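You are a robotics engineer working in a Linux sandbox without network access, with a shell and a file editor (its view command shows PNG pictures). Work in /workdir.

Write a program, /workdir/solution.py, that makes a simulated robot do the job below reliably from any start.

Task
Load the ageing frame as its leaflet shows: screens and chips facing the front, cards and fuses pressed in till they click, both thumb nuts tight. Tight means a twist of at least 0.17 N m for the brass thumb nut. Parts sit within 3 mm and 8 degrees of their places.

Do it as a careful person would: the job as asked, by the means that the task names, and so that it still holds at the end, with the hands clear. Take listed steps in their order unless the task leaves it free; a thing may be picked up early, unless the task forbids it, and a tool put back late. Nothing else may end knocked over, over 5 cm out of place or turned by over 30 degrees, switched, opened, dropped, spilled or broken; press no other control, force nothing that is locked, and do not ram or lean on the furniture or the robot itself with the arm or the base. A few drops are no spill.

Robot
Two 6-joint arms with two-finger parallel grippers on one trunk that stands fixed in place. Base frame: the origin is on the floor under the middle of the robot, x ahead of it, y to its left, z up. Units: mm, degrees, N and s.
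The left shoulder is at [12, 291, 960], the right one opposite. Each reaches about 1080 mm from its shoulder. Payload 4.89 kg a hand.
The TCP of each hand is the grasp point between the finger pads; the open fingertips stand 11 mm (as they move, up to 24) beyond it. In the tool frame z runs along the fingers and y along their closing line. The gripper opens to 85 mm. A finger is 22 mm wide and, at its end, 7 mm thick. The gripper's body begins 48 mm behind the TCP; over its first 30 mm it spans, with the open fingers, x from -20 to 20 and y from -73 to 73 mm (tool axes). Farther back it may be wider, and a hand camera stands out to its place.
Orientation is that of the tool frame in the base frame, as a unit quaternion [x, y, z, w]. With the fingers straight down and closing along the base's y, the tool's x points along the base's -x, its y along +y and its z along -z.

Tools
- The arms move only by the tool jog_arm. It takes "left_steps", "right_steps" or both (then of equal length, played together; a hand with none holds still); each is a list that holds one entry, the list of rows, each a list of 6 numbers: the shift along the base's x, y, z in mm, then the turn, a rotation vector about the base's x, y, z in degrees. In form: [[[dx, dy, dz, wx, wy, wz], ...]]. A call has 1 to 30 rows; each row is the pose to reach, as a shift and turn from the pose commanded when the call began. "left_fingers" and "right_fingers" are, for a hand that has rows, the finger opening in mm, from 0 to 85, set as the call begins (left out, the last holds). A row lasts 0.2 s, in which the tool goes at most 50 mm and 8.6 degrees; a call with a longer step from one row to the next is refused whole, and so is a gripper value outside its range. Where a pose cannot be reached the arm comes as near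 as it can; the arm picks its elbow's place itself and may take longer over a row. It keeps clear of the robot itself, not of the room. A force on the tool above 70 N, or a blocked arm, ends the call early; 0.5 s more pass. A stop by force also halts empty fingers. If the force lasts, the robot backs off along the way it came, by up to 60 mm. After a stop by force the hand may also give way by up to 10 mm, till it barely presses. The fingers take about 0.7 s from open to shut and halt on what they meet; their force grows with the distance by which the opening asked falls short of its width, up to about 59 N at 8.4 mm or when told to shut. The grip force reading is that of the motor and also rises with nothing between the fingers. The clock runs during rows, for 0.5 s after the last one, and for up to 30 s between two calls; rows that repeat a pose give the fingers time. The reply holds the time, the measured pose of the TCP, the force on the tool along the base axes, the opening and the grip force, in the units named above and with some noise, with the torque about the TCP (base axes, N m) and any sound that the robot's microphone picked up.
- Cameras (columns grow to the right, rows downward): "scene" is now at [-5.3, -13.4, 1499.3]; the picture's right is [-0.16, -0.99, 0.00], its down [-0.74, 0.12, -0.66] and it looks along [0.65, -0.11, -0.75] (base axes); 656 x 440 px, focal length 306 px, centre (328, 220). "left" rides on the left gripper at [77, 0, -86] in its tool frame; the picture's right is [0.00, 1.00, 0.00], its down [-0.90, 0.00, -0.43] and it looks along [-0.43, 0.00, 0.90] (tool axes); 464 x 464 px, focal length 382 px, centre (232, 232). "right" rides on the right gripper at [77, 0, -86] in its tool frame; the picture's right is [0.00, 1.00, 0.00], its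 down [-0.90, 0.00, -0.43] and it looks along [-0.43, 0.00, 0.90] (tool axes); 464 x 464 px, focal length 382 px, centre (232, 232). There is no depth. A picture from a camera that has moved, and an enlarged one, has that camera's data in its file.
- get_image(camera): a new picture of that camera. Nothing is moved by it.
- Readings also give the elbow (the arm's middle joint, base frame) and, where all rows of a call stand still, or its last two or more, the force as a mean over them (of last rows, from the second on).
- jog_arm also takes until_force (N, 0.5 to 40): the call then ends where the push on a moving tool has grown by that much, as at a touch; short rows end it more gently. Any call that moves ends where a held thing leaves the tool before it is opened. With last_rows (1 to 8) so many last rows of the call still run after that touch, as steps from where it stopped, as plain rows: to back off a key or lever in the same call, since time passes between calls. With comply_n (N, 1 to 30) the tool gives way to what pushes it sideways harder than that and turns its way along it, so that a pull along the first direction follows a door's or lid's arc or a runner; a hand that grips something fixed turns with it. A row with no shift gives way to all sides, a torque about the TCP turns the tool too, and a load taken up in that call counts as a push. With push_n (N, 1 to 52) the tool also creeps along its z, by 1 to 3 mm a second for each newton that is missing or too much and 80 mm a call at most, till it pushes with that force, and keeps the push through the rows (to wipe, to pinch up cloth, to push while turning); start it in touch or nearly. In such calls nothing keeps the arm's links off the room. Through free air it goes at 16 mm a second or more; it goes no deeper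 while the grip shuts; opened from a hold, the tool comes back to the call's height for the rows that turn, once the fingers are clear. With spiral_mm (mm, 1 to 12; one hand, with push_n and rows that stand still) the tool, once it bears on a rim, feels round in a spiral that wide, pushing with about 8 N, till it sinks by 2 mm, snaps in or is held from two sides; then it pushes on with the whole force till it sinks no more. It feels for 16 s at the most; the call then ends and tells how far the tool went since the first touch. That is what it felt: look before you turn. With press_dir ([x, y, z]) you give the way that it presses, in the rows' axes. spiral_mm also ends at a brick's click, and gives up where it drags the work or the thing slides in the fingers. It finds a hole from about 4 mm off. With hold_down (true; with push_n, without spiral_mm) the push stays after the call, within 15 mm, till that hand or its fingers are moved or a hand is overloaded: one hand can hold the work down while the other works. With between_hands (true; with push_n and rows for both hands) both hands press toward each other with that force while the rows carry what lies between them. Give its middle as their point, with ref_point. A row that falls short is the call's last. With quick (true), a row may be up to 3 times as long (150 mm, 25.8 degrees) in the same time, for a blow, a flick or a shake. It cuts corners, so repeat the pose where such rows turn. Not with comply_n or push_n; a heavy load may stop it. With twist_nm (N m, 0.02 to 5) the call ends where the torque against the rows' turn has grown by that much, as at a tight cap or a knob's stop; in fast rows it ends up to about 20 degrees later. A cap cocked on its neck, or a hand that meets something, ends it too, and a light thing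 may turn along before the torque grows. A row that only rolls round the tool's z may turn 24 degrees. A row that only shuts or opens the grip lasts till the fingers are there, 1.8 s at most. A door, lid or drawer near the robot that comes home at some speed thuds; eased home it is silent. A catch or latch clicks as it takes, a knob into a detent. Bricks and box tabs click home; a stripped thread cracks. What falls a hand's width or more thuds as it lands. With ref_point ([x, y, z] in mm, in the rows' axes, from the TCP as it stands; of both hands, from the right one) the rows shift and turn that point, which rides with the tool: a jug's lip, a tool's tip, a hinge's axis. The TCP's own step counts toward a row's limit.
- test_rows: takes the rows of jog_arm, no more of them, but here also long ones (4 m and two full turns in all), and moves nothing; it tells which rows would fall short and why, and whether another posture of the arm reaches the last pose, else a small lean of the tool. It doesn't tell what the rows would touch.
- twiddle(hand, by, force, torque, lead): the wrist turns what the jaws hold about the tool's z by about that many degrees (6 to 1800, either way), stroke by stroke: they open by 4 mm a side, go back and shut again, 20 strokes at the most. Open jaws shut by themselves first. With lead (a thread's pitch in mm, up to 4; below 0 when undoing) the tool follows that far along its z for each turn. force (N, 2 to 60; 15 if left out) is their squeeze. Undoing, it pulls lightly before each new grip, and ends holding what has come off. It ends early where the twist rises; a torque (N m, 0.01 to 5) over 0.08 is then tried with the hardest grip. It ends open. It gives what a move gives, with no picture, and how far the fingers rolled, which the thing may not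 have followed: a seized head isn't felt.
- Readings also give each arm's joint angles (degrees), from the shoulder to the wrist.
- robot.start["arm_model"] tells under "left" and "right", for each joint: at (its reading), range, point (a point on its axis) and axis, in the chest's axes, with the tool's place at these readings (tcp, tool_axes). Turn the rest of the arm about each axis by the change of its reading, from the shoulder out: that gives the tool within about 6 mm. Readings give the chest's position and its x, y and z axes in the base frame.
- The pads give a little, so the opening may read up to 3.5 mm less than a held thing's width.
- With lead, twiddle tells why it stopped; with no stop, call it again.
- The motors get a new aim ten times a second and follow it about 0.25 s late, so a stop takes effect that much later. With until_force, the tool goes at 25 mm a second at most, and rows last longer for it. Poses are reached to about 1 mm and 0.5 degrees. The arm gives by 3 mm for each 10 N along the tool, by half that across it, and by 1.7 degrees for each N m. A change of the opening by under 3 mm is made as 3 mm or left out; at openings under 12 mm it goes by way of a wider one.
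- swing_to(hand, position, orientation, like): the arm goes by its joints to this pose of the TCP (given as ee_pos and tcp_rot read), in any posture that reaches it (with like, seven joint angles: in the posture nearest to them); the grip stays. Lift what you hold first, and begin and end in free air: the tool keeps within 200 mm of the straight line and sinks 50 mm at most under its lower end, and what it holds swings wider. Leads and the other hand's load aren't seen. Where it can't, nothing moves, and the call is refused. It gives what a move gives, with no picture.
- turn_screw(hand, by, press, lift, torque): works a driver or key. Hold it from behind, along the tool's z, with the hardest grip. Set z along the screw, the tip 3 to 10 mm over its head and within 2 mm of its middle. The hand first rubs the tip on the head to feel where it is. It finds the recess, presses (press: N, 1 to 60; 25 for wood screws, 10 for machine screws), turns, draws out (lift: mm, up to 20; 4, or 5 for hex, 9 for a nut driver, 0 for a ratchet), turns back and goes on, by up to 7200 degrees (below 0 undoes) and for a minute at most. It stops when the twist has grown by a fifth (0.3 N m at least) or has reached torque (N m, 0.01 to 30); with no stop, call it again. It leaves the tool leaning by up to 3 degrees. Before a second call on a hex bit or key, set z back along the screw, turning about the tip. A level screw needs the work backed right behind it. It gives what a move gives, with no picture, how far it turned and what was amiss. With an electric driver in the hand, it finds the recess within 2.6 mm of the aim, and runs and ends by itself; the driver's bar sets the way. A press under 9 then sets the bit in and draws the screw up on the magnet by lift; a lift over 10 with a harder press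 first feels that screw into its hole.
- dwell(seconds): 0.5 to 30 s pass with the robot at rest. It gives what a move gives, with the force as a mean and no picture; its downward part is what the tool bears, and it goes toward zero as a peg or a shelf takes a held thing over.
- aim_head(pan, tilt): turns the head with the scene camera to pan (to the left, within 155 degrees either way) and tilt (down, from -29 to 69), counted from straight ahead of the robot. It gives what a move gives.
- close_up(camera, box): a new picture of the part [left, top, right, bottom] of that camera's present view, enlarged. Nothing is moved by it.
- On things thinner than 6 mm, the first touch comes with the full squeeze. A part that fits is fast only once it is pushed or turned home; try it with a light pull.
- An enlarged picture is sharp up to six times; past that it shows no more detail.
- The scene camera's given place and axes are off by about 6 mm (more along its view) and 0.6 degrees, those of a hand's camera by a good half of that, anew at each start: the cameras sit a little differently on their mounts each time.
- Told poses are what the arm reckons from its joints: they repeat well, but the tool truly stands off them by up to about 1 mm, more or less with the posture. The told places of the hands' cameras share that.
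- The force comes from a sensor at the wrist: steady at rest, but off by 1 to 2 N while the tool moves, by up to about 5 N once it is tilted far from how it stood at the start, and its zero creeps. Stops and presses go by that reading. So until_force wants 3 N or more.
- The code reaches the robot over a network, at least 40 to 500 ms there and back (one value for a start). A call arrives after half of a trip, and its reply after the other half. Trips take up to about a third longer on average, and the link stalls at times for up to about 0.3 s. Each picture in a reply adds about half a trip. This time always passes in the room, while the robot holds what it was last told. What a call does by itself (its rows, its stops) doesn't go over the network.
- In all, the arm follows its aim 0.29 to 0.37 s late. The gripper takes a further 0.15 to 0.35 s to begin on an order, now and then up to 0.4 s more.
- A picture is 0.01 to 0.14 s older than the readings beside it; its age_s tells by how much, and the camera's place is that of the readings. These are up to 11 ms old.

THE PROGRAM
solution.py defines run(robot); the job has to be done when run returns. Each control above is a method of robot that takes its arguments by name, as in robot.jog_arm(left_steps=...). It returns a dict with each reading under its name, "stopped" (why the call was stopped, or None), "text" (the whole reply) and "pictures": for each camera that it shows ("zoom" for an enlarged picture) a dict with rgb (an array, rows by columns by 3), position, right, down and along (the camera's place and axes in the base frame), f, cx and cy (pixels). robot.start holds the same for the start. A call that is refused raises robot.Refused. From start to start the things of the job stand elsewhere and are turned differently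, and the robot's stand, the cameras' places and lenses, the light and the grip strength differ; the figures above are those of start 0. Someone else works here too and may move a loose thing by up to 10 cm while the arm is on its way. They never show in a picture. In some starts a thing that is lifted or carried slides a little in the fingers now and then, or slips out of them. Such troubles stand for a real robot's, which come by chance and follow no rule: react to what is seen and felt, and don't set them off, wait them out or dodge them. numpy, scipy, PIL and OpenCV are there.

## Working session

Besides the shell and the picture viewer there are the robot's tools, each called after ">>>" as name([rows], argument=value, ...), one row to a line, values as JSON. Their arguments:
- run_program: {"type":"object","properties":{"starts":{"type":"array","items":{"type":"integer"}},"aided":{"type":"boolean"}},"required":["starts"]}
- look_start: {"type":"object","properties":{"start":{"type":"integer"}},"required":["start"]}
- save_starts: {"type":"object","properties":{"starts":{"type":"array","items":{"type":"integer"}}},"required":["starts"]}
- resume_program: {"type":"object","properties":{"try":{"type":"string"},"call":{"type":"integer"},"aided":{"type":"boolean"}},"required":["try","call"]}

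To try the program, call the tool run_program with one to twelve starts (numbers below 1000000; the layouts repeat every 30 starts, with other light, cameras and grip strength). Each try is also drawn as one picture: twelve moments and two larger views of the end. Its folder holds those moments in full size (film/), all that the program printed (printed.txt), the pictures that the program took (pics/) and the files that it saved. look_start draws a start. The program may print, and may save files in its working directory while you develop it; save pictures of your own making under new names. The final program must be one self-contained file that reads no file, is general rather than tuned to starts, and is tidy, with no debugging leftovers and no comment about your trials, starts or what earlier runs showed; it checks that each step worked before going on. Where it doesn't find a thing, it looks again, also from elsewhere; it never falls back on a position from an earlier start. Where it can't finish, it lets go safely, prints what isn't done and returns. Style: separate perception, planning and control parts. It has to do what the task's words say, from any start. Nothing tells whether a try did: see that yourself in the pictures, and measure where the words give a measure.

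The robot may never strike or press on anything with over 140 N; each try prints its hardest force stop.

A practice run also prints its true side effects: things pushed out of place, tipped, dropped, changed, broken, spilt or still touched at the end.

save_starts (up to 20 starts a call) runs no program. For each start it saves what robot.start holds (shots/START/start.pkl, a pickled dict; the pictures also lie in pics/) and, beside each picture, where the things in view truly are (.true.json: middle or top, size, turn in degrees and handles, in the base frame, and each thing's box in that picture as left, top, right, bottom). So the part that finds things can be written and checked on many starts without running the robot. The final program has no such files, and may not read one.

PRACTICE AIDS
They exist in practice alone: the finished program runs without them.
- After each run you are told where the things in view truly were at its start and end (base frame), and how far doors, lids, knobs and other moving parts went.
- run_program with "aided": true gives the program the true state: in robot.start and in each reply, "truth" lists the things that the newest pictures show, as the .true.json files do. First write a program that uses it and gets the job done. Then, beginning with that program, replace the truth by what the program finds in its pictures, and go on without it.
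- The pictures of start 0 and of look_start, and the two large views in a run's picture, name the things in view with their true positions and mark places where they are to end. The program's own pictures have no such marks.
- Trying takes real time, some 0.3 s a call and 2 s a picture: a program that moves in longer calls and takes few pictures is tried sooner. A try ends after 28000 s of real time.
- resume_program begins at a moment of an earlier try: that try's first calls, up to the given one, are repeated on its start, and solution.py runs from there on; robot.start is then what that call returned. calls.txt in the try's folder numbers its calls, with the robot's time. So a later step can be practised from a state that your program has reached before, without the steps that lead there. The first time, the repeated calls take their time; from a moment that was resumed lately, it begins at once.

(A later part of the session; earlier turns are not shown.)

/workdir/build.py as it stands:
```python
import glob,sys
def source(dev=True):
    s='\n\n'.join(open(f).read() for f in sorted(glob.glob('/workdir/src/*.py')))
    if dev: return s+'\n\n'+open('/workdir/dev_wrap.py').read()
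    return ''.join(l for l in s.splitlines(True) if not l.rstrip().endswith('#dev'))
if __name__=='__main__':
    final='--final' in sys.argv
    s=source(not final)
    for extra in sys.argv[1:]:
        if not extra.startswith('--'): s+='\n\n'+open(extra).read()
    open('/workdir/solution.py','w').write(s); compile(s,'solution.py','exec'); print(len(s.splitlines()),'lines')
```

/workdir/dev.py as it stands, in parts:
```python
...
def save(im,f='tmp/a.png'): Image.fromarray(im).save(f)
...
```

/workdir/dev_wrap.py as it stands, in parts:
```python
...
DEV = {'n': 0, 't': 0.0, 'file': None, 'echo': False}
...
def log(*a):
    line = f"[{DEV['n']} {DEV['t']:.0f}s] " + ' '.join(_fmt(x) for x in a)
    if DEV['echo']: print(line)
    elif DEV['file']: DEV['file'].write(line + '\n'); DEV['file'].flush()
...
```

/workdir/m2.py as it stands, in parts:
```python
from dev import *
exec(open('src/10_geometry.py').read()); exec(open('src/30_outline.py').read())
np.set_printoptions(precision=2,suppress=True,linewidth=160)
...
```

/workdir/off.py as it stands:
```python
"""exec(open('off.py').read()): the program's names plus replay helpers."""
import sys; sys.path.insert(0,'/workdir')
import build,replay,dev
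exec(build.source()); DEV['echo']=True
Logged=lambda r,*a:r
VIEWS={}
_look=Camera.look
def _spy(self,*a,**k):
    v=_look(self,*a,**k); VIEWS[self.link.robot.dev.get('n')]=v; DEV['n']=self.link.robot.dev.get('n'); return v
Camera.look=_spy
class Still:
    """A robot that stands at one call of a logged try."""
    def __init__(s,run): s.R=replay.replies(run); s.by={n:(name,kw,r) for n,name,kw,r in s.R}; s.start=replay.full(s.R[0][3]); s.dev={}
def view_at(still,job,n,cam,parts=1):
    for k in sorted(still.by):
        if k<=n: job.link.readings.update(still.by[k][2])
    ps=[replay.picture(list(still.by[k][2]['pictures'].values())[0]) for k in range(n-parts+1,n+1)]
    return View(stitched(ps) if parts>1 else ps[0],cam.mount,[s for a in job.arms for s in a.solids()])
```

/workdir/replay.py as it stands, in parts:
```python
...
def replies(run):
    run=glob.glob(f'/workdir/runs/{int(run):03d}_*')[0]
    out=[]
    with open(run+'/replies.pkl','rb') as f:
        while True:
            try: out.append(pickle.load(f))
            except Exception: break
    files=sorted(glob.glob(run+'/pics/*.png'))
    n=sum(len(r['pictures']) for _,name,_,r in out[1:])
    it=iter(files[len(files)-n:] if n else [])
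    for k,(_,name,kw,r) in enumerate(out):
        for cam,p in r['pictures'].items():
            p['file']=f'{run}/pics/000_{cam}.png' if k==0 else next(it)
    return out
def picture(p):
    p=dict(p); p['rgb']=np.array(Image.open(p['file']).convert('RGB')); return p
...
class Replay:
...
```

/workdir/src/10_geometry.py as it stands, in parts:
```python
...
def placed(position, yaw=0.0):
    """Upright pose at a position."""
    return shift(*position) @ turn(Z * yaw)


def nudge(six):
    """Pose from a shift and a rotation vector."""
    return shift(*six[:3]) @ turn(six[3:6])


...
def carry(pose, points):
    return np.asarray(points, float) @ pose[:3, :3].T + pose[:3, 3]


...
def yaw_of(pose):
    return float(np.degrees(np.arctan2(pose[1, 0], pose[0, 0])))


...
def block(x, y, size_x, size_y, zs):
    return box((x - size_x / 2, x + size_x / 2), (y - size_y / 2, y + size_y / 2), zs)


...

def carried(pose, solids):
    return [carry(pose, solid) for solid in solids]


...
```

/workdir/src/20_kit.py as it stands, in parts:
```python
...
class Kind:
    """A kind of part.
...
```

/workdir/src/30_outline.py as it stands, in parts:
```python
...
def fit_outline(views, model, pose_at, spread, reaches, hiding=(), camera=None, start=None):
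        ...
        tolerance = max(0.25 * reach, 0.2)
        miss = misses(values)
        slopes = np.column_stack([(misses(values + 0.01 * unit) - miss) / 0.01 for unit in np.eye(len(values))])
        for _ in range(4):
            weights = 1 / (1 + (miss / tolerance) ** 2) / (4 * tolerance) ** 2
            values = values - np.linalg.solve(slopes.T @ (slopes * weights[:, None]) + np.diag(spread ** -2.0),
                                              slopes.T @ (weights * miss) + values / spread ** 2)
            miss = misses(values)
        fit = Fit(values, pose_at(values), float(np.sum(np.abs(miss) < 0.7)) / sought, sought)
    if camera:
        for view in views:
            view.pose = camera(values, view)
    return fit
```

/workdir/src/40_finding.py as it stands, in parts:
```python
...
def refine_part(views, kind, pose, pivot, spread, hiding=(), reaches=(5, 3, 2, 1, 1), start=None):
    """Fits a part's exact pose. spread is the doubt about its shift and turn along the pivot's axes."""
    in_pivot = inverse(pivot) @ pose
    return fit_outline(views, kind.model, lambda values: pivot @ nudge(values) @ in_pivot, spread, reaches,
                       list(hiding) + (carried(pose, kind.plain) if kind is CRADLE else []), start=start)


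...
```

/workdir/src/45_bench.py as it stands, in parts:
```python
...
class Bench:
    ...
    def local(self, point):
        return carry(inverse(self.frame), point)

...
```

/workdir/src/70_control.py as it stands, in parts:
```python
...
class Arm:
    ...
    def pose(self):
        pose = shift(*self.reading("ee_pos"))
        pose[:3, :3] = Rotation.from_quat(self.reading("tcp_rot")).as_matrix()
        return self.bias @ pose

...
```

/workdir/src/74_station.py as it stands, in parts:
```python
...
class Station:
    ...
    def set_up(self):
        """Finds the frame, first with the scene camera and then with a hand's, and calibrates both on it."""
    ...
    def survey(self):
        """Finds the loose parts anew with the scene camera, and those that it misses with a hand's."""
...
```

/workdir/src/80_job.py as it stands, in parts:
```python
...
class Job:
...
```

>>> run_program(starts=[0,9], aided=true)

```text
start 0: the program ran to its end; ended at 621 s after 310 calls; force stops 1, the hardest at 70 N; side effects: none; picture: runs/014_start0/film.png
truly, at the start (base frame, mm): brown module cradle middle [517.0, -243.0, 766.0], turned 160.0 degrees; burn-in display middle [423.0, -120.0, 774.0], turned -45.0 degrees; brown module cradle middle [563.0, 57.0, 766.0], turned -47.0 degrees; burn-in display middle [447.0, -96.0, 774.0], turned -45.0 degrees; brown module cradle middle [671.0, 185.0, 766.0], turned 90.0 degrees; burn-in display middle [471.0, -72.0, 774.0], turned -45.0 degrees; brown module cradle middle [643.0, 98.0, 766.0], turned -47.0 degrees; burn-in display middle [495.0, -48.0, 774.0], turned -45.0 degrees; red clamp bar middle [767.0, -87.0, 744.0], turned -46.0 degrees; purple blade fuse middle [693.0,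 -394.0, 743.0], turned 154.0 degrees; green driver card middle [848.0, -323.0, 766.0], turned -45.0 degrees; purple blade fuse middle [779.0, -467.0, 743.0], turned -172.0 degrees; green driver card middle [872.0, -299.0, 766.0], turned -45.0 degrees; purple blade fuse middle [757.0, -383.0, 747.0], turned -42.0 degrees; green driver card middle [920.0, -251.0, 766.0], turned -45.0 degrees; purple blade fuse middle [800.0, -353.0, 755.0], turned -45.0 degrees
truly, at the end (base frame, mm): brown module cradle middle [517.0, -243.0, 766.0], turned 160.0 degrees; burn-in display middle [423.0, -120.0, 774.0], turned -45.0 degrees; brown module cradle middle [563.0, 57.0, 766.0], turned -47.0 degrees; burn-in display middle [447.0, -96.0, 774.0], turned -45.0 degrees; brown module cradle middle [671.0, 185.0, 766.0], turned 90.0 degrees; burn-in display middle [471.0, -72.0, 774.0], turned -45.0 degrees; brown module cradle middle [643.0, 98.0, 766.0], turned -47.0 degrees; burn-in display middle [495.0, -48.0, 774.0], turned -45.0 degrees; red clamp bar middle [767.0, -87.0, 744.0], turned -46.0 degrees; purple blade fuse middle [689.0, -392.0, 743.0], turned 157.0 degrees; green driver card middle [800.0, -212.0, 790.0], turned -45.0 degrees; purple blade fuse middle [695.0, -258.0, 771.0], turned 0.0 degrees; green driver card middle [769.0, -180.0, 790.0], turned -45.0 degrees; purple blade fuse middle [757.0, -383.0, 747.0], turned -42.0 degrees; green driver card middle [706.0, -118.0, 790.0], turned -44.0 degrees; purple blade fuse middle [679.0, -147.0, 779.0], turned -45.0 degrees
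fuse 2: the fingers didn't get hold of it
fuse 2: the grip doesn't suit
Stopped: fuse 2 couldn't be fitted
Not done: fuse 2, fuse 3, fuse 4, clamp bar, thumb nut 1, thumb nut 2, cradle 1, cradle 2, cradle 3, cradle 4, display 1, display 2, display 3, display 4

start 9: the program ran to its end; ended at 1141 s after 423 calls; force stops 0; side effects: none; picture: runs/014_start9/film.png
truly, at the start (base frame, mm): brown module cradle middle [618.0, -27.0, 766.0], turned -27.0 degrees; burn-in display middle [493.0, -120.0, 774.0], turned -45.0 degrees; brown module cradle middle [644.0, 48.0, 766.0], turned -45.0 degrees; burn-in display middle [518.0, -96.0, 774.0], turned -45.0 degrees; brown module cradle middle [662.0, 90.0, 766.0], turned 135.0 degrees; burn-in display middle [542.0, -72.0, 774.0], turned -45.0 degrees; brown module cradle middle [773.0, 75.0, 766.0], turned -42.0 degrees; burn-in display middle [566.0, -48.0, 774.0], turned -45.0 degrees; red clamp bar middle [837.0, -54.0, 744.0], turned -42.0 degrees; purple blade fuse middle [798.0, -425.0, 755.0], turned -45.0 degrees; green driver card middle [918.0, -323.0, 766.0], turned -45.0 degrees; purple blade fuse middle [822.0, -401.0, 755.0], turned -45.0 degrees; green driver card middle [943.0, -299.0, 766.0], turned -45.0 degrees; purple blade fuse middle [846.0, -377.0, 755.0], turned -45.0 degrees; green driver card middle [991.0, -251.0, 766.0], turned -45.0 degrees; purple blade fuse middle [870.0, -353.0, 755.0], turned -45.0 degrees
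truly, at the end (base frame, mm): brown module cradle middle [658.0, -186.0, 794.0], turned -45.0 degrees; burn-in display middle [790.0, -249.0, 804.0], turned -45.0 degrees; brown module cradle middle [692.0, -152.0, 794.0], turned -45.0 degrees; burn-in display middle [692.0, -153.0, 804.0], turned -45.0 degrees; brown module cradle middle [754.0, -282.0, 794.0], turned -45.0 degrees; burn-in display middle [755.0, -283.0, 804.0], turned -45.0 degrees; brown module cradle middle [789.0, -248.0, 794.0], turned -45.0 degrees; burn-in display middle [659.0, -187.0, 804.0], turned -45.0 degrees; red clamp bar middle [799.0, -141.0, 817.0], turned -45.0 degrees; green driver card middle [808.0, -149.0, 790.0], turned -45.0 degrees; purple blade fuse middle [780.0, -178.0, 779.0], turned -45.0 degrees; green driver card middle [777.0, -118.0, 790.0], turned -45.0 degrees; green driver card middle [839.0, -180.0, 790.0], turned -45.0 degrees; green driver card middle [870.0, -211.0, 790.0], turned -45.0 degrees; blue pattern card middle [738.0, -78.0, 790.0], turned -45.0 degrees; brass thumb nut middle [706.0, -47.0, 828.0], turned -2.0 degrees
thumb nut 2: the fingers didn't get hold of it
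The frame is loaded.
```

```bash
cd /workdir; cat > lg.sh <<'EOF'
#!/bin/bash
# lg.sh run:start from to [width]: the log between two calls; Q=1 leaves out the robot's calls
r=${1%%:*}; s=${1##*:}; [ "$r" = "$1" ] && s='*'
awk -v a=$2 -v b=$3 '{n=substr($1,2)+0; if ($1 !~ /^\[/ || (n>=a && n<=b)) print}' /workdir/runs/$(printf %03d $r)_start$s/log.txt | ( [ -n "$Q" ] && grep -v '\]  *> ' || cat ) | sed 's/jog_arm //; s/\(right\|left\)_fingers/f/; s/\.00\b//g; s/  */ /g; s/press_dir:(0, 0, -1)//' | cut -c1-${4:-200}
EOF
sed -i "s|run=glob.glob(f'/workdir/runs/{int(run):03d}_\*')\[0\]|r,_,s=str(run).partition(':'); run=glob.glob(f'/workdir/runs/{int(r):03d}_start{s or \"*\"}')[0]|" replay.py
Q=1 ./lg.sh 14:0 100 320 190 | head -120
```

```text
[100 166s] take False 0.31 8.10 [-0.32 -0.31 0.29] [ 0.23 -0.43 -0.07]
[104 171s] in hand [-0.73 0.38 0.51 0.55 -0.08 0.16] 0.91 132
[104 171s] frame as seen [0.08 0.19 0.01] 0.87 119
[106 175s] above [100.17 63.46 9.87 0. -0.03 0.24]
[107 178s] contact [100.53 63.33 0.48 0.46 0.04 -0.38]
[108 180s] push 25 [100.65 63.52 -0.62 0.3 -0.15 -0.38]
[112 186s] seated [99.53 63.39 0.08 0.16 0.38 0.12] 0.98 (([101.32 63.24 22.08], (768, 812), -45, 0))
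[112 186s] MOVE fuse 1 seat right ((0, 0, 14), 0, 0, 4) 0.24 from [200.23 -36.99 -23.3 0. 0. 0.43]
[114 188s] inspect fuse 0 [200.12 -36.75 -23.31 -0. -0. -0.19] moved [ 0.09 0.24 -0. -0. 0. -0.62] 1 146
[119 197s] take False -0.22 5.20 [ 0.13 0.06 -0.22] [ 0.05 0.1 -0.5 ]
[123 202s] in hand [ 0.03 0. 0.94 -0. 0.46 0. ] 1 18
[123 202s] frame as seen [-0.01 0.28 -0.01] 0.57 46
[125 205s] above [-31.42 22.76 8.95 -0.2 -0.14 -0.07]
[126 207s] contact [-31.63 22.97 6.55 -0.2 -0.14 -0.07]
[127 213s] spiral [-31.24 22.87 5.26 1.16 -0.45 -0.11]
[128 214s] push 25 [-31.31 22.94 4.46 1.16 -0.45 -0.11]
[129 216s] push 50 [-31.17 23.4 4.16 1.23 -0.92 -0.1 ]
[132 218s] in hand [-0.43 -0. 0.14 0. 0.22 -0. ] 1 18
[132 218s] frame as seen [-0.51 0.09 -0. ] 0.99 79
[134 222s] above [-30.93 22.82 4.12 -0.1 0.12 -0.17]
[135 224s] contact [-30.92 22.81 4.13 -0.12 -0.13 -0.22]
[136 226s] push 25 [-31.01 22.82 4.13 -0.33 -0.22 0.14]
[137 227s] push 50 [-31.04 22.93 3.83 -0.15 -0.64 0.04]
[141 234s] seated [-30.52 24.02 2.3 1.41 0.21 0.72] 1 (([-30.94 23.02 15.08], (773, 793), -45, 2))
[146 245s] pressed home True 1.18
[149 260s] facing fuse -0.05 1 1
[149 260s] inspect fuse 0 [ 156.59 -150.14 -25.35 17.1 -117.75 -114.3 ] moved [-0.81 0.74 0.16 -0.38 2.29 -3.33] 1 150
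[152 264s] facing fuse -0.34 0.84 0.84
[152 264s] facing fuse -0.43 0.90 0.90
[152 264s] inspect fuse 1 [ 156.74 -150.06 -24.99 18.73 -119.7 -112.86] moved [ 0.16 -0.05 0.36 -2.02 -0. 0.41] 0.90 307
[153 264s] rack [199.37 -87.68 -28. ] [ 0.14 -0.41 -0.12] 0.62
[153 264s] MOVE fuse 2 (rest, [ 50.81 -35.81 2.5 84.92 35.18 35.18]) right ((0, -0.30, 13), -90, -90, 2) 19.18 from [ 156.74 -150.06 -24.99 18.73 -119.7 -112.86]
[155 276s] facing fuse -0.27 0.90 0.90
[155 276s] facing fuse -0.72 0.89 0.89
[155 276s] inspect fuse 2 [ 156.74 -150.05 -24.85 19.47 -120.29 -112.71] moved [ 0.01 0.01 0.13 -0.64 -0.31 0.08] 0.89 457
[160 285s] take False 0.88 0 [ 0.27 -0.06 3.21] [-0.5 -0.16 0.26]
[162 289s] MISHAP fuse 2 the fingers didn't get hold of it
[164 301s] facing fuse 0.09 1 1
[164 301s] inspect fuse 0 [ 273.59 -137.78 -25.61 47.6 -95.24 -95.24] moved [ 5.06 -25.24 -0.11 0.54 -0.1 176.81] 1 148
[167 306s] facing fuse -0.42 1 1
[167 306s] facing fuse -0.39 1 1
[167 306s] inspect fuse 1 [ 273.91 -137.72 -26.26 44.34 -95.03 -94.12] moved [ 0.27 -0.18 -0.65 0.43 2.87 -0.27] 1 287
[168 306s] rack [199.79 -87.41 -28. ] [0.42 0.27 0.06] 0.78
[170 321s] facing fuse -0 1 1
[170 321s] inspect fuse 0 [ 152.93 -151.58 -24.79 19.99 -119.54 -109.64] moved [-3.77 1.61 0.07 -0.11 1.89 2.16] 1 153
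[173 325s] facing fuse -0.40 0.81 0.81
[173 325s] facing fuse -0.38 0.90 0.90
[173 325s] inspect fuse 1 [ 152.91 -151.48 -24.17 22.91 -121.18 -108.74] moved [ 0.05 0.08 0.62 -2.14 -1.01 0.82] 0.90 307
[174 325s] rack [199.29 -87.53 -28. ] [-0.5 -0.11 -0.06] 0.58
[174 325s] MOVE fuse 2 (rest, [ 50.81 -35.81 2.5 84.92 35.18 35.18]) right ((0, -1.80, 13), -90, -75, 3) 20.37 from [ 152.91 -151.48 -24.17 22.91 -121.18 -108.74]
[176 336s] facing fuse -0.40 1 1
[176 336s] facing fuse -0.88 0.89 0.89
[176 336s] inspect fuse 2 [ 153.02 -151.56 -24.48 20.82 -120.55 -108.23] moved [ 0.02 -0.13 -0.31 0.97 1.41 -0.31] 0.89 454
[176 336s] MISHAP fuse 2 the grip doesn't suit
[178 349s] facing fuse -0.29 1 1
[178 349s] inspect fuse 0 [189.85 -78.14 -21.21 91.34 5.33 0.66] moved [0.29 0.94 0.28 2.72 0.8 2.47] 1 164
[181 353s] facing fuse -0.08 1 1
[181 353s] facing fuse -0.52 1 1
[181 353s] inspect fuse 1 [190.08 -78.25 -21.62 93.54 5.73 1. ] moved [ 0.08 -0.24 -0.41 1.63 -1.51 0.39] 1 284
[182 353s] rack [199.75 -87.81 -28. ] [ 0.46 -0.28 0.04] 0.75
[182 353s] MOVE fuse 2 (rest, [ 50.81 -35.81 2.5 84.92 35.18 35.18]) right ((0, -0.30, 13), -90, -60, 2) 23.87 from [ 273.91 -137.72 -26.26 44.34 -95.03 -94.12]
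[184 366s] facing fuse -0.21 1 1
[184 366s] facing fuse -0.53 0.95 0.95
[184 366s] inspect fuse 2 [ 273.93 -137.85 -26.26 46.3 -94.8 -95.11] moved [-0.08 -0.11 0. 0.09 -1.83 0.19] 0.95 430
[189 375s] take False -0.35 18.70 [ 0.62 -0.61 -0.07] [-0.12 0.32 0.03]
[193 384s] in hand [-0.29 -0. 0.67 0.02 -0.96 -0.03] 1 82
[195 387s] above [ 50.72 -35. 12.75 85.1 35.3 35.2 ]
[196 391s] contact [ 51.47 -35.72 2.03 85.12 34.93 34.8 ]
[198 394s] MOVE fuse 2 (rest, [ 50.81 -35.81 2.5 84.92 35.18 35.18]) right ((0, -0.30, 13), 90, 90, 2) 18.93 from [ 51.47 -35.72 2.03 85.12 34.93 34.8 ]
[200 408s] facing fuse -0.30 1 1
[200 408s] inspect fuse 0 [ 51.66 -35.71 1.92 85.02 34.85 34.7 ] moved [ 0.14 -0.13 -0.11 -0.11 0.06 -0.11] 1 140
[205 417s] take False 0.26 18.70 [-0.17 0.13 0.16] [ 0.15 0.06 -0.17]
[209 420s] in hand [-0.47 0. 0.54 0.05 0.98 -0.06] 1 80
[211 423s] above [ 50.97 -35.55 12.79 84.74 35.71 35.43]
[212 427s] contact [ 50.86 -35.65 1.29 84.88 35.21 34.92]
[214 431s] MOVE fuse 2 (rest, [ 50.81 -35.81 2.5 84.92 35.18 35.18]) right ((0, -0.30, 13), 90, 90, 2) 18.93 from [ 50.86 -35.65 1.29 84.88 35.21 34.92]
[216 440s] facing fuse -0.31 1 1
[216 440s] inspect fuse 0 [ 50.99 -35.3 1.24 84.81 35.34 35.14] moved [ 0.34 0.16 -0.04 -0.05 -0.05 0.23] 1 140
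[221 449s] take False 0.22 18.70 [-0.46 -0.45 0.42] [-0.23 -0.53 0.19]
[225 452s] in hand [-0.35 0. 0.22 0.02 0.47 -0.02] 0.99 82
[227 456s] above [ 50.91 -35.88 12.45 84.89 35.41 35.16]
[228 459s] contact [ 51.12 -35.53 0.85 84.89 35.41 35.16]
[230 463s] MOVE fuse 2 (rest, [ 50.81 -35.81 2.5 84.92 35.18 35.18]) right ((0, -0.30, 13), 90, 90, 2) 18.93 from [ 51.12 -35.53 0.85 84.89 35.41 35.16]
[232 471s] facing fuse -0.32 1 1
[232 471s] inspect fuse 0 [ 51.08 -35.43 0.82 84.84 35.6 35.48] moved [ 0.05 0.09 -0.03 -0.01 -0.08 0.32] 1 98
[237 481s] take False -0.14 19.20 [-0.06 -0.07 0.06] [-0.39 -0.21 0.14]
[241 484s] in hand [-0.39 -0. -0.15 -0.02 0.04 0.03] 0.96 85
[243 487s] above [ 50.89 -36.16 13.18 85.18 34.75 35.03]
[244 491s] contact [ 51.52 -35.4 0.67 84.61 34.94 35.51]
[246 495s] MOVE fuse 2 (rest, [ 50.81 -35.81 2.5 84.92 35.18 35.18]) right ((0, -0.30, 13), 90, 90, 2) 18.95 from [ 51.52 -35.4 0.67 84.61 34.94 35.51]
[248 504s] facing fuse -0.31 1 1
[248 504s] inspect fuse 0 [ 51.71 -35.52 0.66 84.59 34.92 35.45] moved [ 0.04 -0.22 -0.01 -0.02 0.04 -0.05] 1 98
[253 513s] take False -0.07 18.70 [0.46 1.05 0.12] [-0.05 0.01 -0.41]
[257 516s] in hand [ 0.16 -0. 0.2 0.02 0.14 -0.04] 1 81
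[259 519s] above [ 51.16 -35.38 13.07 84.95 35.37 35.24]
[260 523s] contact [ 50.53 -36.15 0.87 85.06 35. 34.86]
[262 526s] MOVE fuse 2 (rest, [ 50.81 -35.81 2.5 84.92 35.18 35.18]) right ((0, -0.30, 13), 90, 90, 2) 18.93 from [ 50.53 -36.15 0.87 85.06 35. 34.86]
[264 535s] facing fuse -0.32 1 1
[264 535s] inspect fuse 0 [ 50.75 -35.94 0.84 85.02 35.13 35.09] moved [ 0.31 -0.01 -0.02 -0.01 -0.06 0.23] 1 98
[269 544s] take False 0.05 18.70 [ 0.28 -0.03 0.05] [-0.08 0. -0.27]
[273 547s] in hand [-0.14 0. 0.09 0.04 0.19 -0.06] 1 80
[275 551s] above [ 50.44 -35.83 12.75 84.9 35.22 34.65]
[276 554s] contact [ 51.08 -34.96 0.73 84.98 34.9 34.98]
[278 558s] MOVE fuse 2 (rest, [ 50.81 -35.81 2.5 84.92 35.18 35.18]) right ((0, -0.30, 13), 90, 90, 2) 18.92 from [ 51.08 -34.96 0.73 84.98 34.9 34.98]
[280 567s] facing fuse -0.31 1 1
[280 567s] inspect fuse 0 [ 51.29 -35.03 0.72 84.85 35.32 35.48] moved [ 0.09 -0.2 -0.01 -0.02 -0.05 0.59] 1 98
[285 576s] take False -0.36 18.70 [-0.43 -1. -0.15] [-0.15 -0.36 0.08]
[289 579s] in hand [-0.03 -0. 0.16 0.03 0.21 -0.04] 1 80
[291 583s] above [ 50.88 -35. 12.92 85.35 34.84 35.33]
[292 586s] contact [ 50.53 -36.58 0.73 84.62 35.52 35.42]
[294 590s] MOVE fuse 2 (rest, [ 50.81 -35.81 2.5 84.92 35.18 35.18]) right ((0, -0.30, 13), 90, 90, 2) 18.93 from [ 50.53 -36.58 0.73 84.62 35.52 35.42]
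[296 599s] facing fuse -0.30 1 1
[296 599s] inspect fuse 0 [ 50.82 -36.76 0.71 84.53 35.76 35.68] moved [ 0.08 -0.33 -0.02 -0.02 -0.01 0.32] 1 98
[301 607s] take False 0.53 18.70 [-0.42 0.56 0.53] [0.03 0.03 0.12]
[305 610s] in hand [-0.26 0. -0.03 0.04 0.11 -0.06] 0.99 82
[307 614s] above [ 50.9 -35.78 13.31 85. 35.26 35.14]
[308 617s] contact [ 50.53 -36.02 0.69 84.61 34.96 35.37]
[310 621s] STOPPED fuse 2 couldn't be fitted
```

View /workdir/runs/014_start9/film.png

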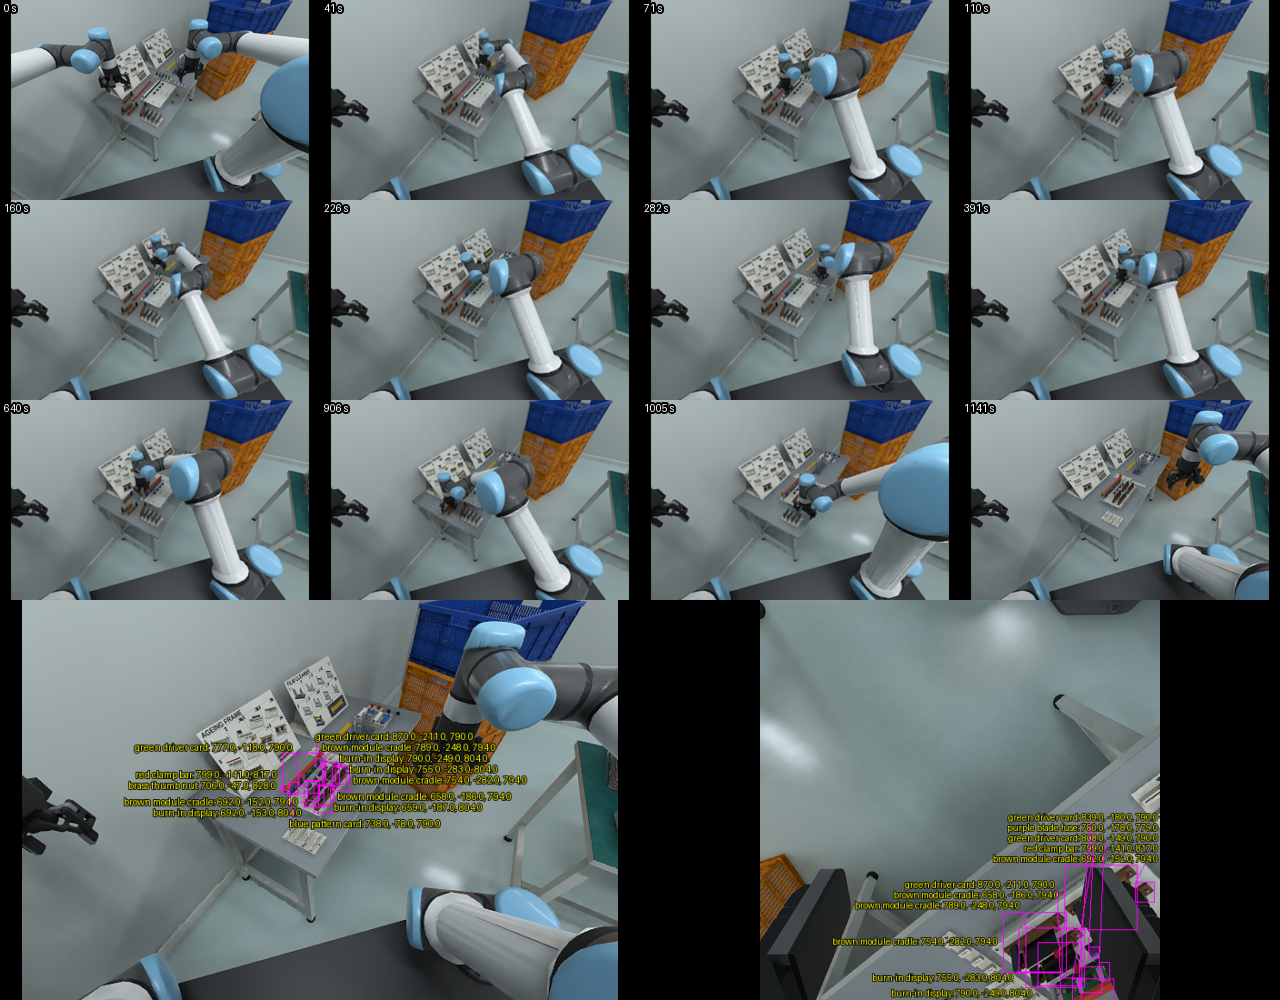

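```bash
cd /workdir; Q=1 ./lg.sh 14:9 112 200 150 | grep -v "inspect\|frame as\|take"; ./lg.sh 14:9 205 275 420 | grep -v "inspect\|frame as" | cut -c1-420 | grep -i "twiddle\|take\|MISHAP\|contact\|seated\|MOVE\|stopped"
```

```text
[113 228s] seated [100.8 62.94 1.9 0.01 -0.44 0.35] 1 (([99.74 62.58 21.23], (768, 812), -45, 0))
[113 228s] MOVE fuse 1 seat right ((0, 0, 14), 0, 0, 4) 0.22 from [ 200.28 -138.11 -23.3 0. 0. 0.56]
[124 250s] in hand [-0.1 -0. 1.01 0. 0.74 -0. ] 0.90 21
[126 255s] above [-31.89 22.59 10.39 0.15 -0.05 0.15]
[127 257s] contact [-32.03 23.29 6.09 0.15 -0.05 0.15]
[128 263s] spiral [-31.94 23.33 5. 1.29 -0.08 -0.25]
[129 265s] push 25 [-31.6 23.21 3.8 1.33 -0.18 -0.21]
[130 267s] push 50 [-30.84 23.48 -1. 1.44 -0.14 -0.25]
[134 274s] seated [-31.2 23.32 0.66 0.04 -0.86 0.05] 1 (([-31.2 22.7 10.23], (769, 789), -45, 0))
[134 274s] MOVE fuse 2 seat right ((0, 0, 14), 0, 0, 4) 0.22 from [ 200.31 -104.16 -23.3 0. 0. 0.71]
[145 293s] in hand [-0.72 -0. 0.71 -0. 0.86 0. ] 1 19
[147 297s] above [12.42 23.51 9.5 0.29 0.01 0.25]
[148 300s] contact [12.63 22.87 6. 0.29 0.01 0.25]
[149 306s] spiral [12.59 23.08 5.11 1.35 -0.17 0.16]
[150 308s] push 25 [12.78 22.95 2.71 1.14 -0.25 0.16]
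[151 310s] push 50 [13.14 23.41 -0.69 1.44 -0.38 0.16]
[155 317s] seated [12.83 23.13 0.65 0.07 -0.87 0.09] 1 (([12.64 22.56 10.23], (769, 789), -45, 0))
[155 317s] MOVE fuse 3 seat right ((0, 0, 14), 0, 0, 4) 0.22 from [200.31 -70.23 -23.3 0. 0. 0.64]
[166 335s] in hand [-0.21 -0. 0.63 0. 0.84 0. ] 1 20
[168 340s] above [56.22 23.35 9.47 -0.1 0.22 0.14]
[169 342s] contact [56.5 23.16 6.67 -0.06 0.11 0.15]
[170 348s] spiral [56.17 22.74 5.18 1.1 -0.28 0.15]
[171 350s] push 25 [56.56 23.33 3.18 1.25 -0.34 0.16]
[172 352s] push 50 [57.07 23.1 -0.91 1.23 -0.6 0.15]
[176 358s] seated [56.94 22.94 0.75 0.01 -0.91 0.09] 1 (([56.48 22.42 10.23], (769, 788), -45, 0))
[176 358s] MOVE fuse 4 seat right ((0, 0, 14), 0, 0, 4) 0.22 from [200.31 -36.37 -23.3 0. 0. 1.04]
[187 376s] in hand [-0.73 -0. 0.28 -0. 0.62 0. ] 1 19
[189 381s] above [100. 23.85 9.62 -0.08 0.01 0.14]
[190 383s] contact [99.57 22.72 7.32 -0.08 0.01 0.14]
[191 389s] spiral [99.89 22.58 5.73 0.99 -0.18 0.15]
[192 391s] push 25 [100.02 22.81 4.73 1.03 -0.28 0.15]
[193 393s] push 50 [101.26 23.11 -0.17 1.18 -0.34 0.15]
[197 400s] seated [100.86 22.05 0.05 -1.53 -0.58 -0.32] 1 (([100.32 22.27 10.23], (769, 788), -45, 0))
[197 400s] MOVE clamp bar seat right ((0, 0, 1), 0, 0, 5) 0.29 from [-34.59 150.24 -28.01 -0.01 0.07 3.19]
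[211 427s] > r 21 {until_force:4} [ 799.1 -140.1 838.6] F [-0.1 -0.8 0.3] M [0.18 0.14 0.04] w 15.90 g 68.70 stopped in row 21 (right hand): touch
[211 427s] contact [-0.02 63.21 44.36 -0.17 -0.06 -0.16]
[215 433s] seated [ 0.3 62.92 43.35 -0. -0.08 -0.31] 0.99 (([ 0.04 62.2 48.23], (813, 821), -45, 0))
[215 433s] MOVE thumb nut 1 seat right ((0, 0, 4.50), 0, 0, 5) 0.05 from [ -25.71 -141.3 -28. 0. -0. 45.25]
[222 448s] take False 0.82 24.10 [0.43 0.17 0.92] [ 0. -0. -0.06]
[229 460s] > r 15 {until_force:4} [707.2 -46. 860. ] F [ 0.2 -0.2 0. ] M [-0.03 -0.05 -0.01] w 24.10 g 68.40 stopped in row 4 (right hand): touch
[229 460s] contact [-132.44 63.85 62.65 -0.02 0.16 45.27]
[235 468s] > r 15 {until_force:4} [705.7 -47. 860.9] F [-0.3 -0.4 0.3] M [ 0.05 -0.02 -0.01] w 24.10 g 69.20 stopped in row 4 (right hand): touch
[235 468s] contact [-133.36 62.16 63.47 0.07 -0.03 44.8 ]
[241 477s] > r 14 {until_force:4} [707.2 -46.6 856.8] F [ 0.1 -0.5 0.4] M [ 0.06 0.03 -0.03] w 24.10 g 68.60 stopped in row 7 (right hand): touch
[241 477s] contact [-132.79 63.38 59.41 0.34 -0.04 44.91]
[242 541s] > twiddle r 0 {hand:right, by:1800, force:20, torque:0.25, lead:1} [705.6 -46.2 853. ] F [ 0.3 -1. 0. ] M [ 0.12 0.05 -0.02] w 35.90 g 0.10 fingers rolled: 1030.0 | strokes: 7
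[242 541s] twiddle None {stopped:None, time_s:541, head pan, tilt:(-13.30, 47.30), fingers rolled:1030, strokes:7} [-133.81 63.78 55.58 -3.3 -1.36 -85.6 ]
[243 605s] > twiddle r 0 {hand:right, by:1800, force:20, torque:0.25, lead:1} [705.8 -47.8 850.1] F [-0.2 -0.6 -0.6] M [ 0.08 0. -0.03] w 34 g 0.20 fingers rolled: 900.0 | strokes: 6
[243 605s] twiddle None {stopped:None, time_s:604.90, head pan, tilt:(-13.30, 47.30), fingers rolled:900, strokes:6} [-132.37 62.91 52.67 -2.86 -1.45 -85.97]
[244 640s] > twiddle r 0 {hand:right, by:1800, force:20, torque:0.25, lead:1} [705.8 -46.8 849.6] F [-0.3 -0.7 -0.2] M [ 0.09 -0.03 -0.03] w 34 g 0.10 fingers rolled: 202.0 | strokes: 4 | stopped: the twist at the wrist rose to the torque asked for
[244 640s] twiddle the twist at the wrist rose to the torque asked for {stopped:the twist at the wrist rose to the torque asked for, time_s:639.60, head pan, tilt:(-13.30, 47.30), fingers rolled:202, strokes:4} [-133.13 62.43 52.19 1.22 -0.68 65.65]
[248 645s] seated [-132.81 63.35 53.86 0.01 -0.14 44.97] 0.96 ()
[248 645s] MOVE thumb nut 2 seat right ((0, 0, 4.50), 0, 0, 5) 0.02 from [ 67.56 -138.8 -28. 0. -0. 45.12]
[255 659s] take False 0.12 21.80 [-0.19 0.4 0.12] [-0. 0.34 0.26]
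[257 663s] MISHAP thumb nut 2 the fingers didn't get hold of it
[257 663s] MOVE thumb nut 2 seat right ((0, 0, 4.50), 330, 0, 5) 1.09 from [ 66.76 -139.63 -27.98 0. -0. 45.01]
[264 676s] take False -0.20 23.70 [ 0.33 -0.17 -0.3 ] [0.06 0.22 0.34]
[271 688s] > r 14 {until_force:4} [ 894.3 -234.5 855.8] F [ 0.3 -1.3 0.1] M [ 0.06 -0.02 -0.03] w 23.70 g 68.60 stopped in row 7 (right hand): touch
[271 688s] contact [133.51 62.91 59.53 -0.2 0.27 89.97]
[272 753s] > twiddle r 0 {hand:right, by:1800, force:20, torque:0.25, lead:1} [ 894.6 -234.6 853.6] F [-0.4 -0.8 0. ] M [ 0.09 -0.05 -0.04] w 35.10 g 0 fingers rolled: 1060.0 | strokes: 7
[272 753s] twiddle None {stopped:None, time_s:752.90, head pan, tilt:(-13.30, 47.30), fingers rolled:1060, strokes:7} [133.41 62.87 57.33 -1.11 0.43 -70.03]
[273 817s] > twiddle r 0 {hand:right, by:1800, force:20, torque:0.25, lead:1} [ 894.5 -234.5 851.1] F [-0.2 -0.3 -0.2] M [ 0.05 -0.01 -0.06] w 34 g 0.10 fingers rolled: 900.0 | strokes: 6
[273 817s] twiddle None {stopped:None, time_s:816.90, head pan, tilt:(-13.30, 47.30), fingers rolled:900, strokes:6} [133.27 62.87 54.83 -1.11 0.43 -70.28]
[274 851s] > twiddle r 0 {hand:right, by:1800, force:20, torque:0.25, lead:1} [ 894.2 -234.7 850.9] F [ 0. -0.4 -0.3] M [ 0.04 0.03 -0.05] w 34 g 0.10 fingers rolled: 203.0 | strokes: 4 | stopped: the twist at the wrist rose to the torque asked for
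[274 851s] twiddle the twist at the wrist rose to the torque asked for {stopped:the twist at the wrist rose to the torque asked for, time_s:851.40, head pan, tilt:(-13.30, 47.30), fingers rolled:203, strokes:4} [133.29 62.86 54.63 0.38 0.56 61.83]
```

```bash
cd /workdir; cat > tmp/v1.py <<'EOF'
exec(open('/workdir/off.py').read())
from PIL import Image
S=Still('14:9')
ims=[]
for n in (115,123,134,144,155,197):
    name,kw,r=S.by[n]
    if not r['pictures']: print(n,name); continue
    p=replay.picture(list(r['pictures'].values())[0]); rgb=p['rgb'].astype(float)/255
    ims.append((255*rgb**0.5).astype(np.uint8)[:464,:464]); print(n,kw,p['rgb'].shape,p['f'])
W=Image.new('RGB',(464*3,464*2))
for k,im in enumerate(ims): W.paste(Image.fromarray(im),(464*(k%3),464*(k//3)))
W.save('tmp/a.png')
EOF
python3 tmp/v1.py
```

```text
115 {'camera': 'right', 'box': [191.129, 192.63, 284.865, 286.366]} (464, 464, 3) 1889.3
123 {'camera': 'right', 'box': [178.067, 249.562, 300.334, 371.829]} (464, 464, 3) 1450.2
134 {'camera': 'right', 'box': [187.816, 192.017, 281.261, 285.462]} (464, 464, 3) 1895.3
144 {'camera': 'right', 'box': [178.037, 249.127, 300.537, 371.626]} (464, 464, 3) 1446.6
155 {'camera': 'right', 'box': [190.551, 192.027, 283.942, 285.418]} (464, 464, 3) 1897.3
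197 {'camera': 'right', 'box': [191.714, 193.609, 285.06, 286.955]} (464, 464, 3) 1897.3
```

View /workdir/tmp/a.png

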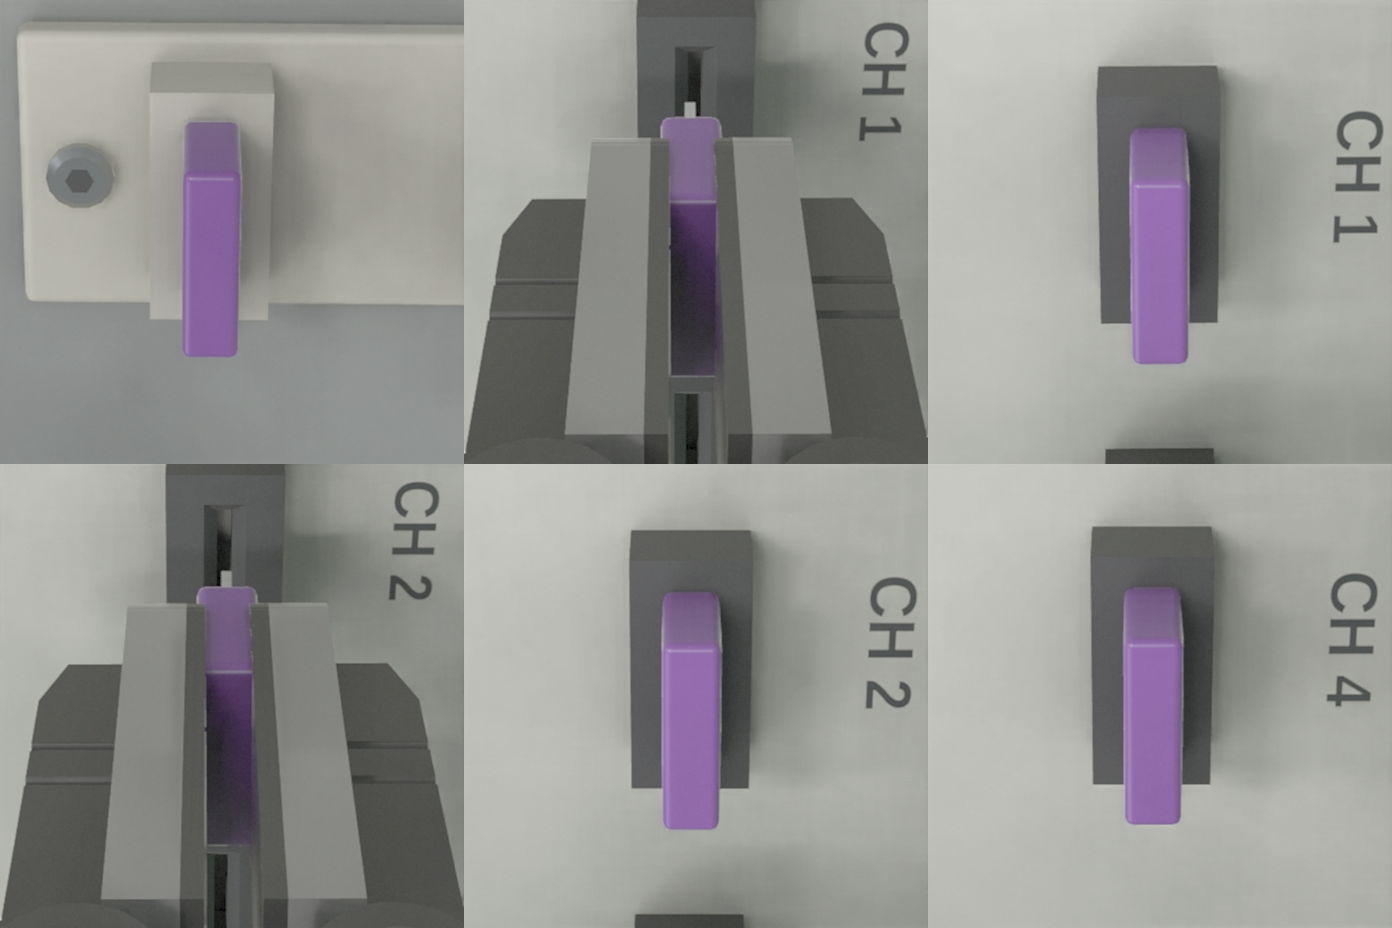

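```bash
cd /workdir; python3 - <<'EOF'
p='src/30_outline.py'; s=open(p).read()
s=s.replace('''/ sought, sought)
''','''/ sought, sought)
        fit.misfit = float(np.mean(np.minimum(np.abs(miss), 0.5)))  #dev
''')
open(p,'w').write(s)
p='src/10_geometry.py'; s=open(p).read()
s=s.replace('''def carried(pose, solids):''','''def chamfered(solid, size):
    """A box with its edges cut off, which stands in for rounded ones."""
    inward = size * np.sign(solid.mean(0) - solid)
    return np.concatenate([solid + inward * (1 - axis) for axis in (X, Y, Z)])


def carried(pose, solids):''')
open(p,'w').write(s)
EOF
cat >> off.py <<'EOF'
def station_of(run):
    """The station after its set-up in a logged try, and that try's calls."""
    e=DEV['echo']; DEV['echo']=False
    job=Job(replay.Replay(run)); job.station.set_up(); job.station.survey(); DEV['echo']=e
    return job.station, Still(run)
def seen(st,S,n,cam='right',parts=1):
    return view_at(S,st,n,st.scene if cam=='scene' else [c for c in st.cameras.values() if c.name==cam][0],parts)
def at(st,six): return st.bench.frame@nudge(np.array(six,float))
EOF
cat > tmp/t3.py <<'EOF'
exec(open('/workdir/off.py').read())
st,S=station_of('14:0'); DEV['echo']=False
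sets=[([149,152,155],[156.74,-150.06,-24.99,18.73,-119.7,-112.86]),([170,173,176],[153.02,-151.56,-24.48,20.82,-120.55,-108.23]),([164,167,184],[273.91,-137.72,-26.26,44.34,-95.03,-94.12]),([178,181],[190.08,-78.25,-21.62,93.54,5.73,1]),([200,216],[51.66,-35.71,1.92,85.02,34.85,34.7])][:4]
sets=[([seen(st,S,n) for n in ns],at(st,p)) for ns,p in sets]
def trial(L,T,H,c,verbose=False):
    k=Kind('f','purple',4,[chamfered(block(0,0,L,T,(13-H/2,13+H/2)),c)],bulk=[block(0,0,19,5,(0,19))])
    m=[]
    for vs,p in sets:
        f=refine_part(vs,k,p,placed(carry(p,k.middle),yaw_of(p)),(5,5,3,10,10,8),reaches=(2,1,1))
        m.append(f.misfit)
        if verbose: print(st.bench.local(carry(f.pose,k.middle)),'up',f.pose[2,:3]*57.3,f.support,f.misfit)
    return np.mean(m)
print(trial(19,5,12,0.001,True))
best=[19,5,12,0.5]; b=trial(*best)
for step in (0.2,0.1):
    for it in range(2):
        for i in range(4):
            for d in (step,-step):
                t=list(best); t[i]+=d; v=trial(*t)
                if v<b: best,b=t,v; break
print(best,b); trial(*best,True)
from PIL import Image
W=Image.new('RGB',(464*3,464))
for k,v in enumerate(sets[0][0]): W.paste(Image.fromarray(np.clip(v.rgb,0,255).astype(np.uint8)),(464*k,0))
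W.save('tmp/a.png')
EOF
python3 tmp/t3.py
```

```text
[ 152.42 -137.82  -25.66] up [ 1.09 57.18 -3.52] 0.8905908096280087 0.16240382878615697
[ 148.12 -139.59  -25.76] up [ 2.94 56.95 -5.59] 0.8962472406181016 0.21851757484684672
[ 263.46 -130.05  -25.99] up [ 1.37 57.08  4.88] 0.9696969696969697 0.1755237600304068
[191.01 -91.19 -22.47] up [-2.7 57.1 -4. ] 0.8841463414634146 0.11621596432691984
0.16816528199758257
[18.9, 5.6, 12.2, 0.5] 0.15342497179740844
[ 152.43 -137.8   -25.64] up [ 0.48 57.11 -4.68] 0.9006622516556292 0.1474135285832185
[ 148.12 -139.59  -25.7 ] up [ 1.79 56.9  -6.49] 0.8982300884955752 0.21565162037331334
[ 263.49 -130.06  -25.95] up [ 0.83 56.99  5.9 ] 1.0 0.15666093143032137
[191.01 -91.21 -22.38] up [-1.88 57.22 -2.37] 0.8858024691358025 0.09397380680278052
```

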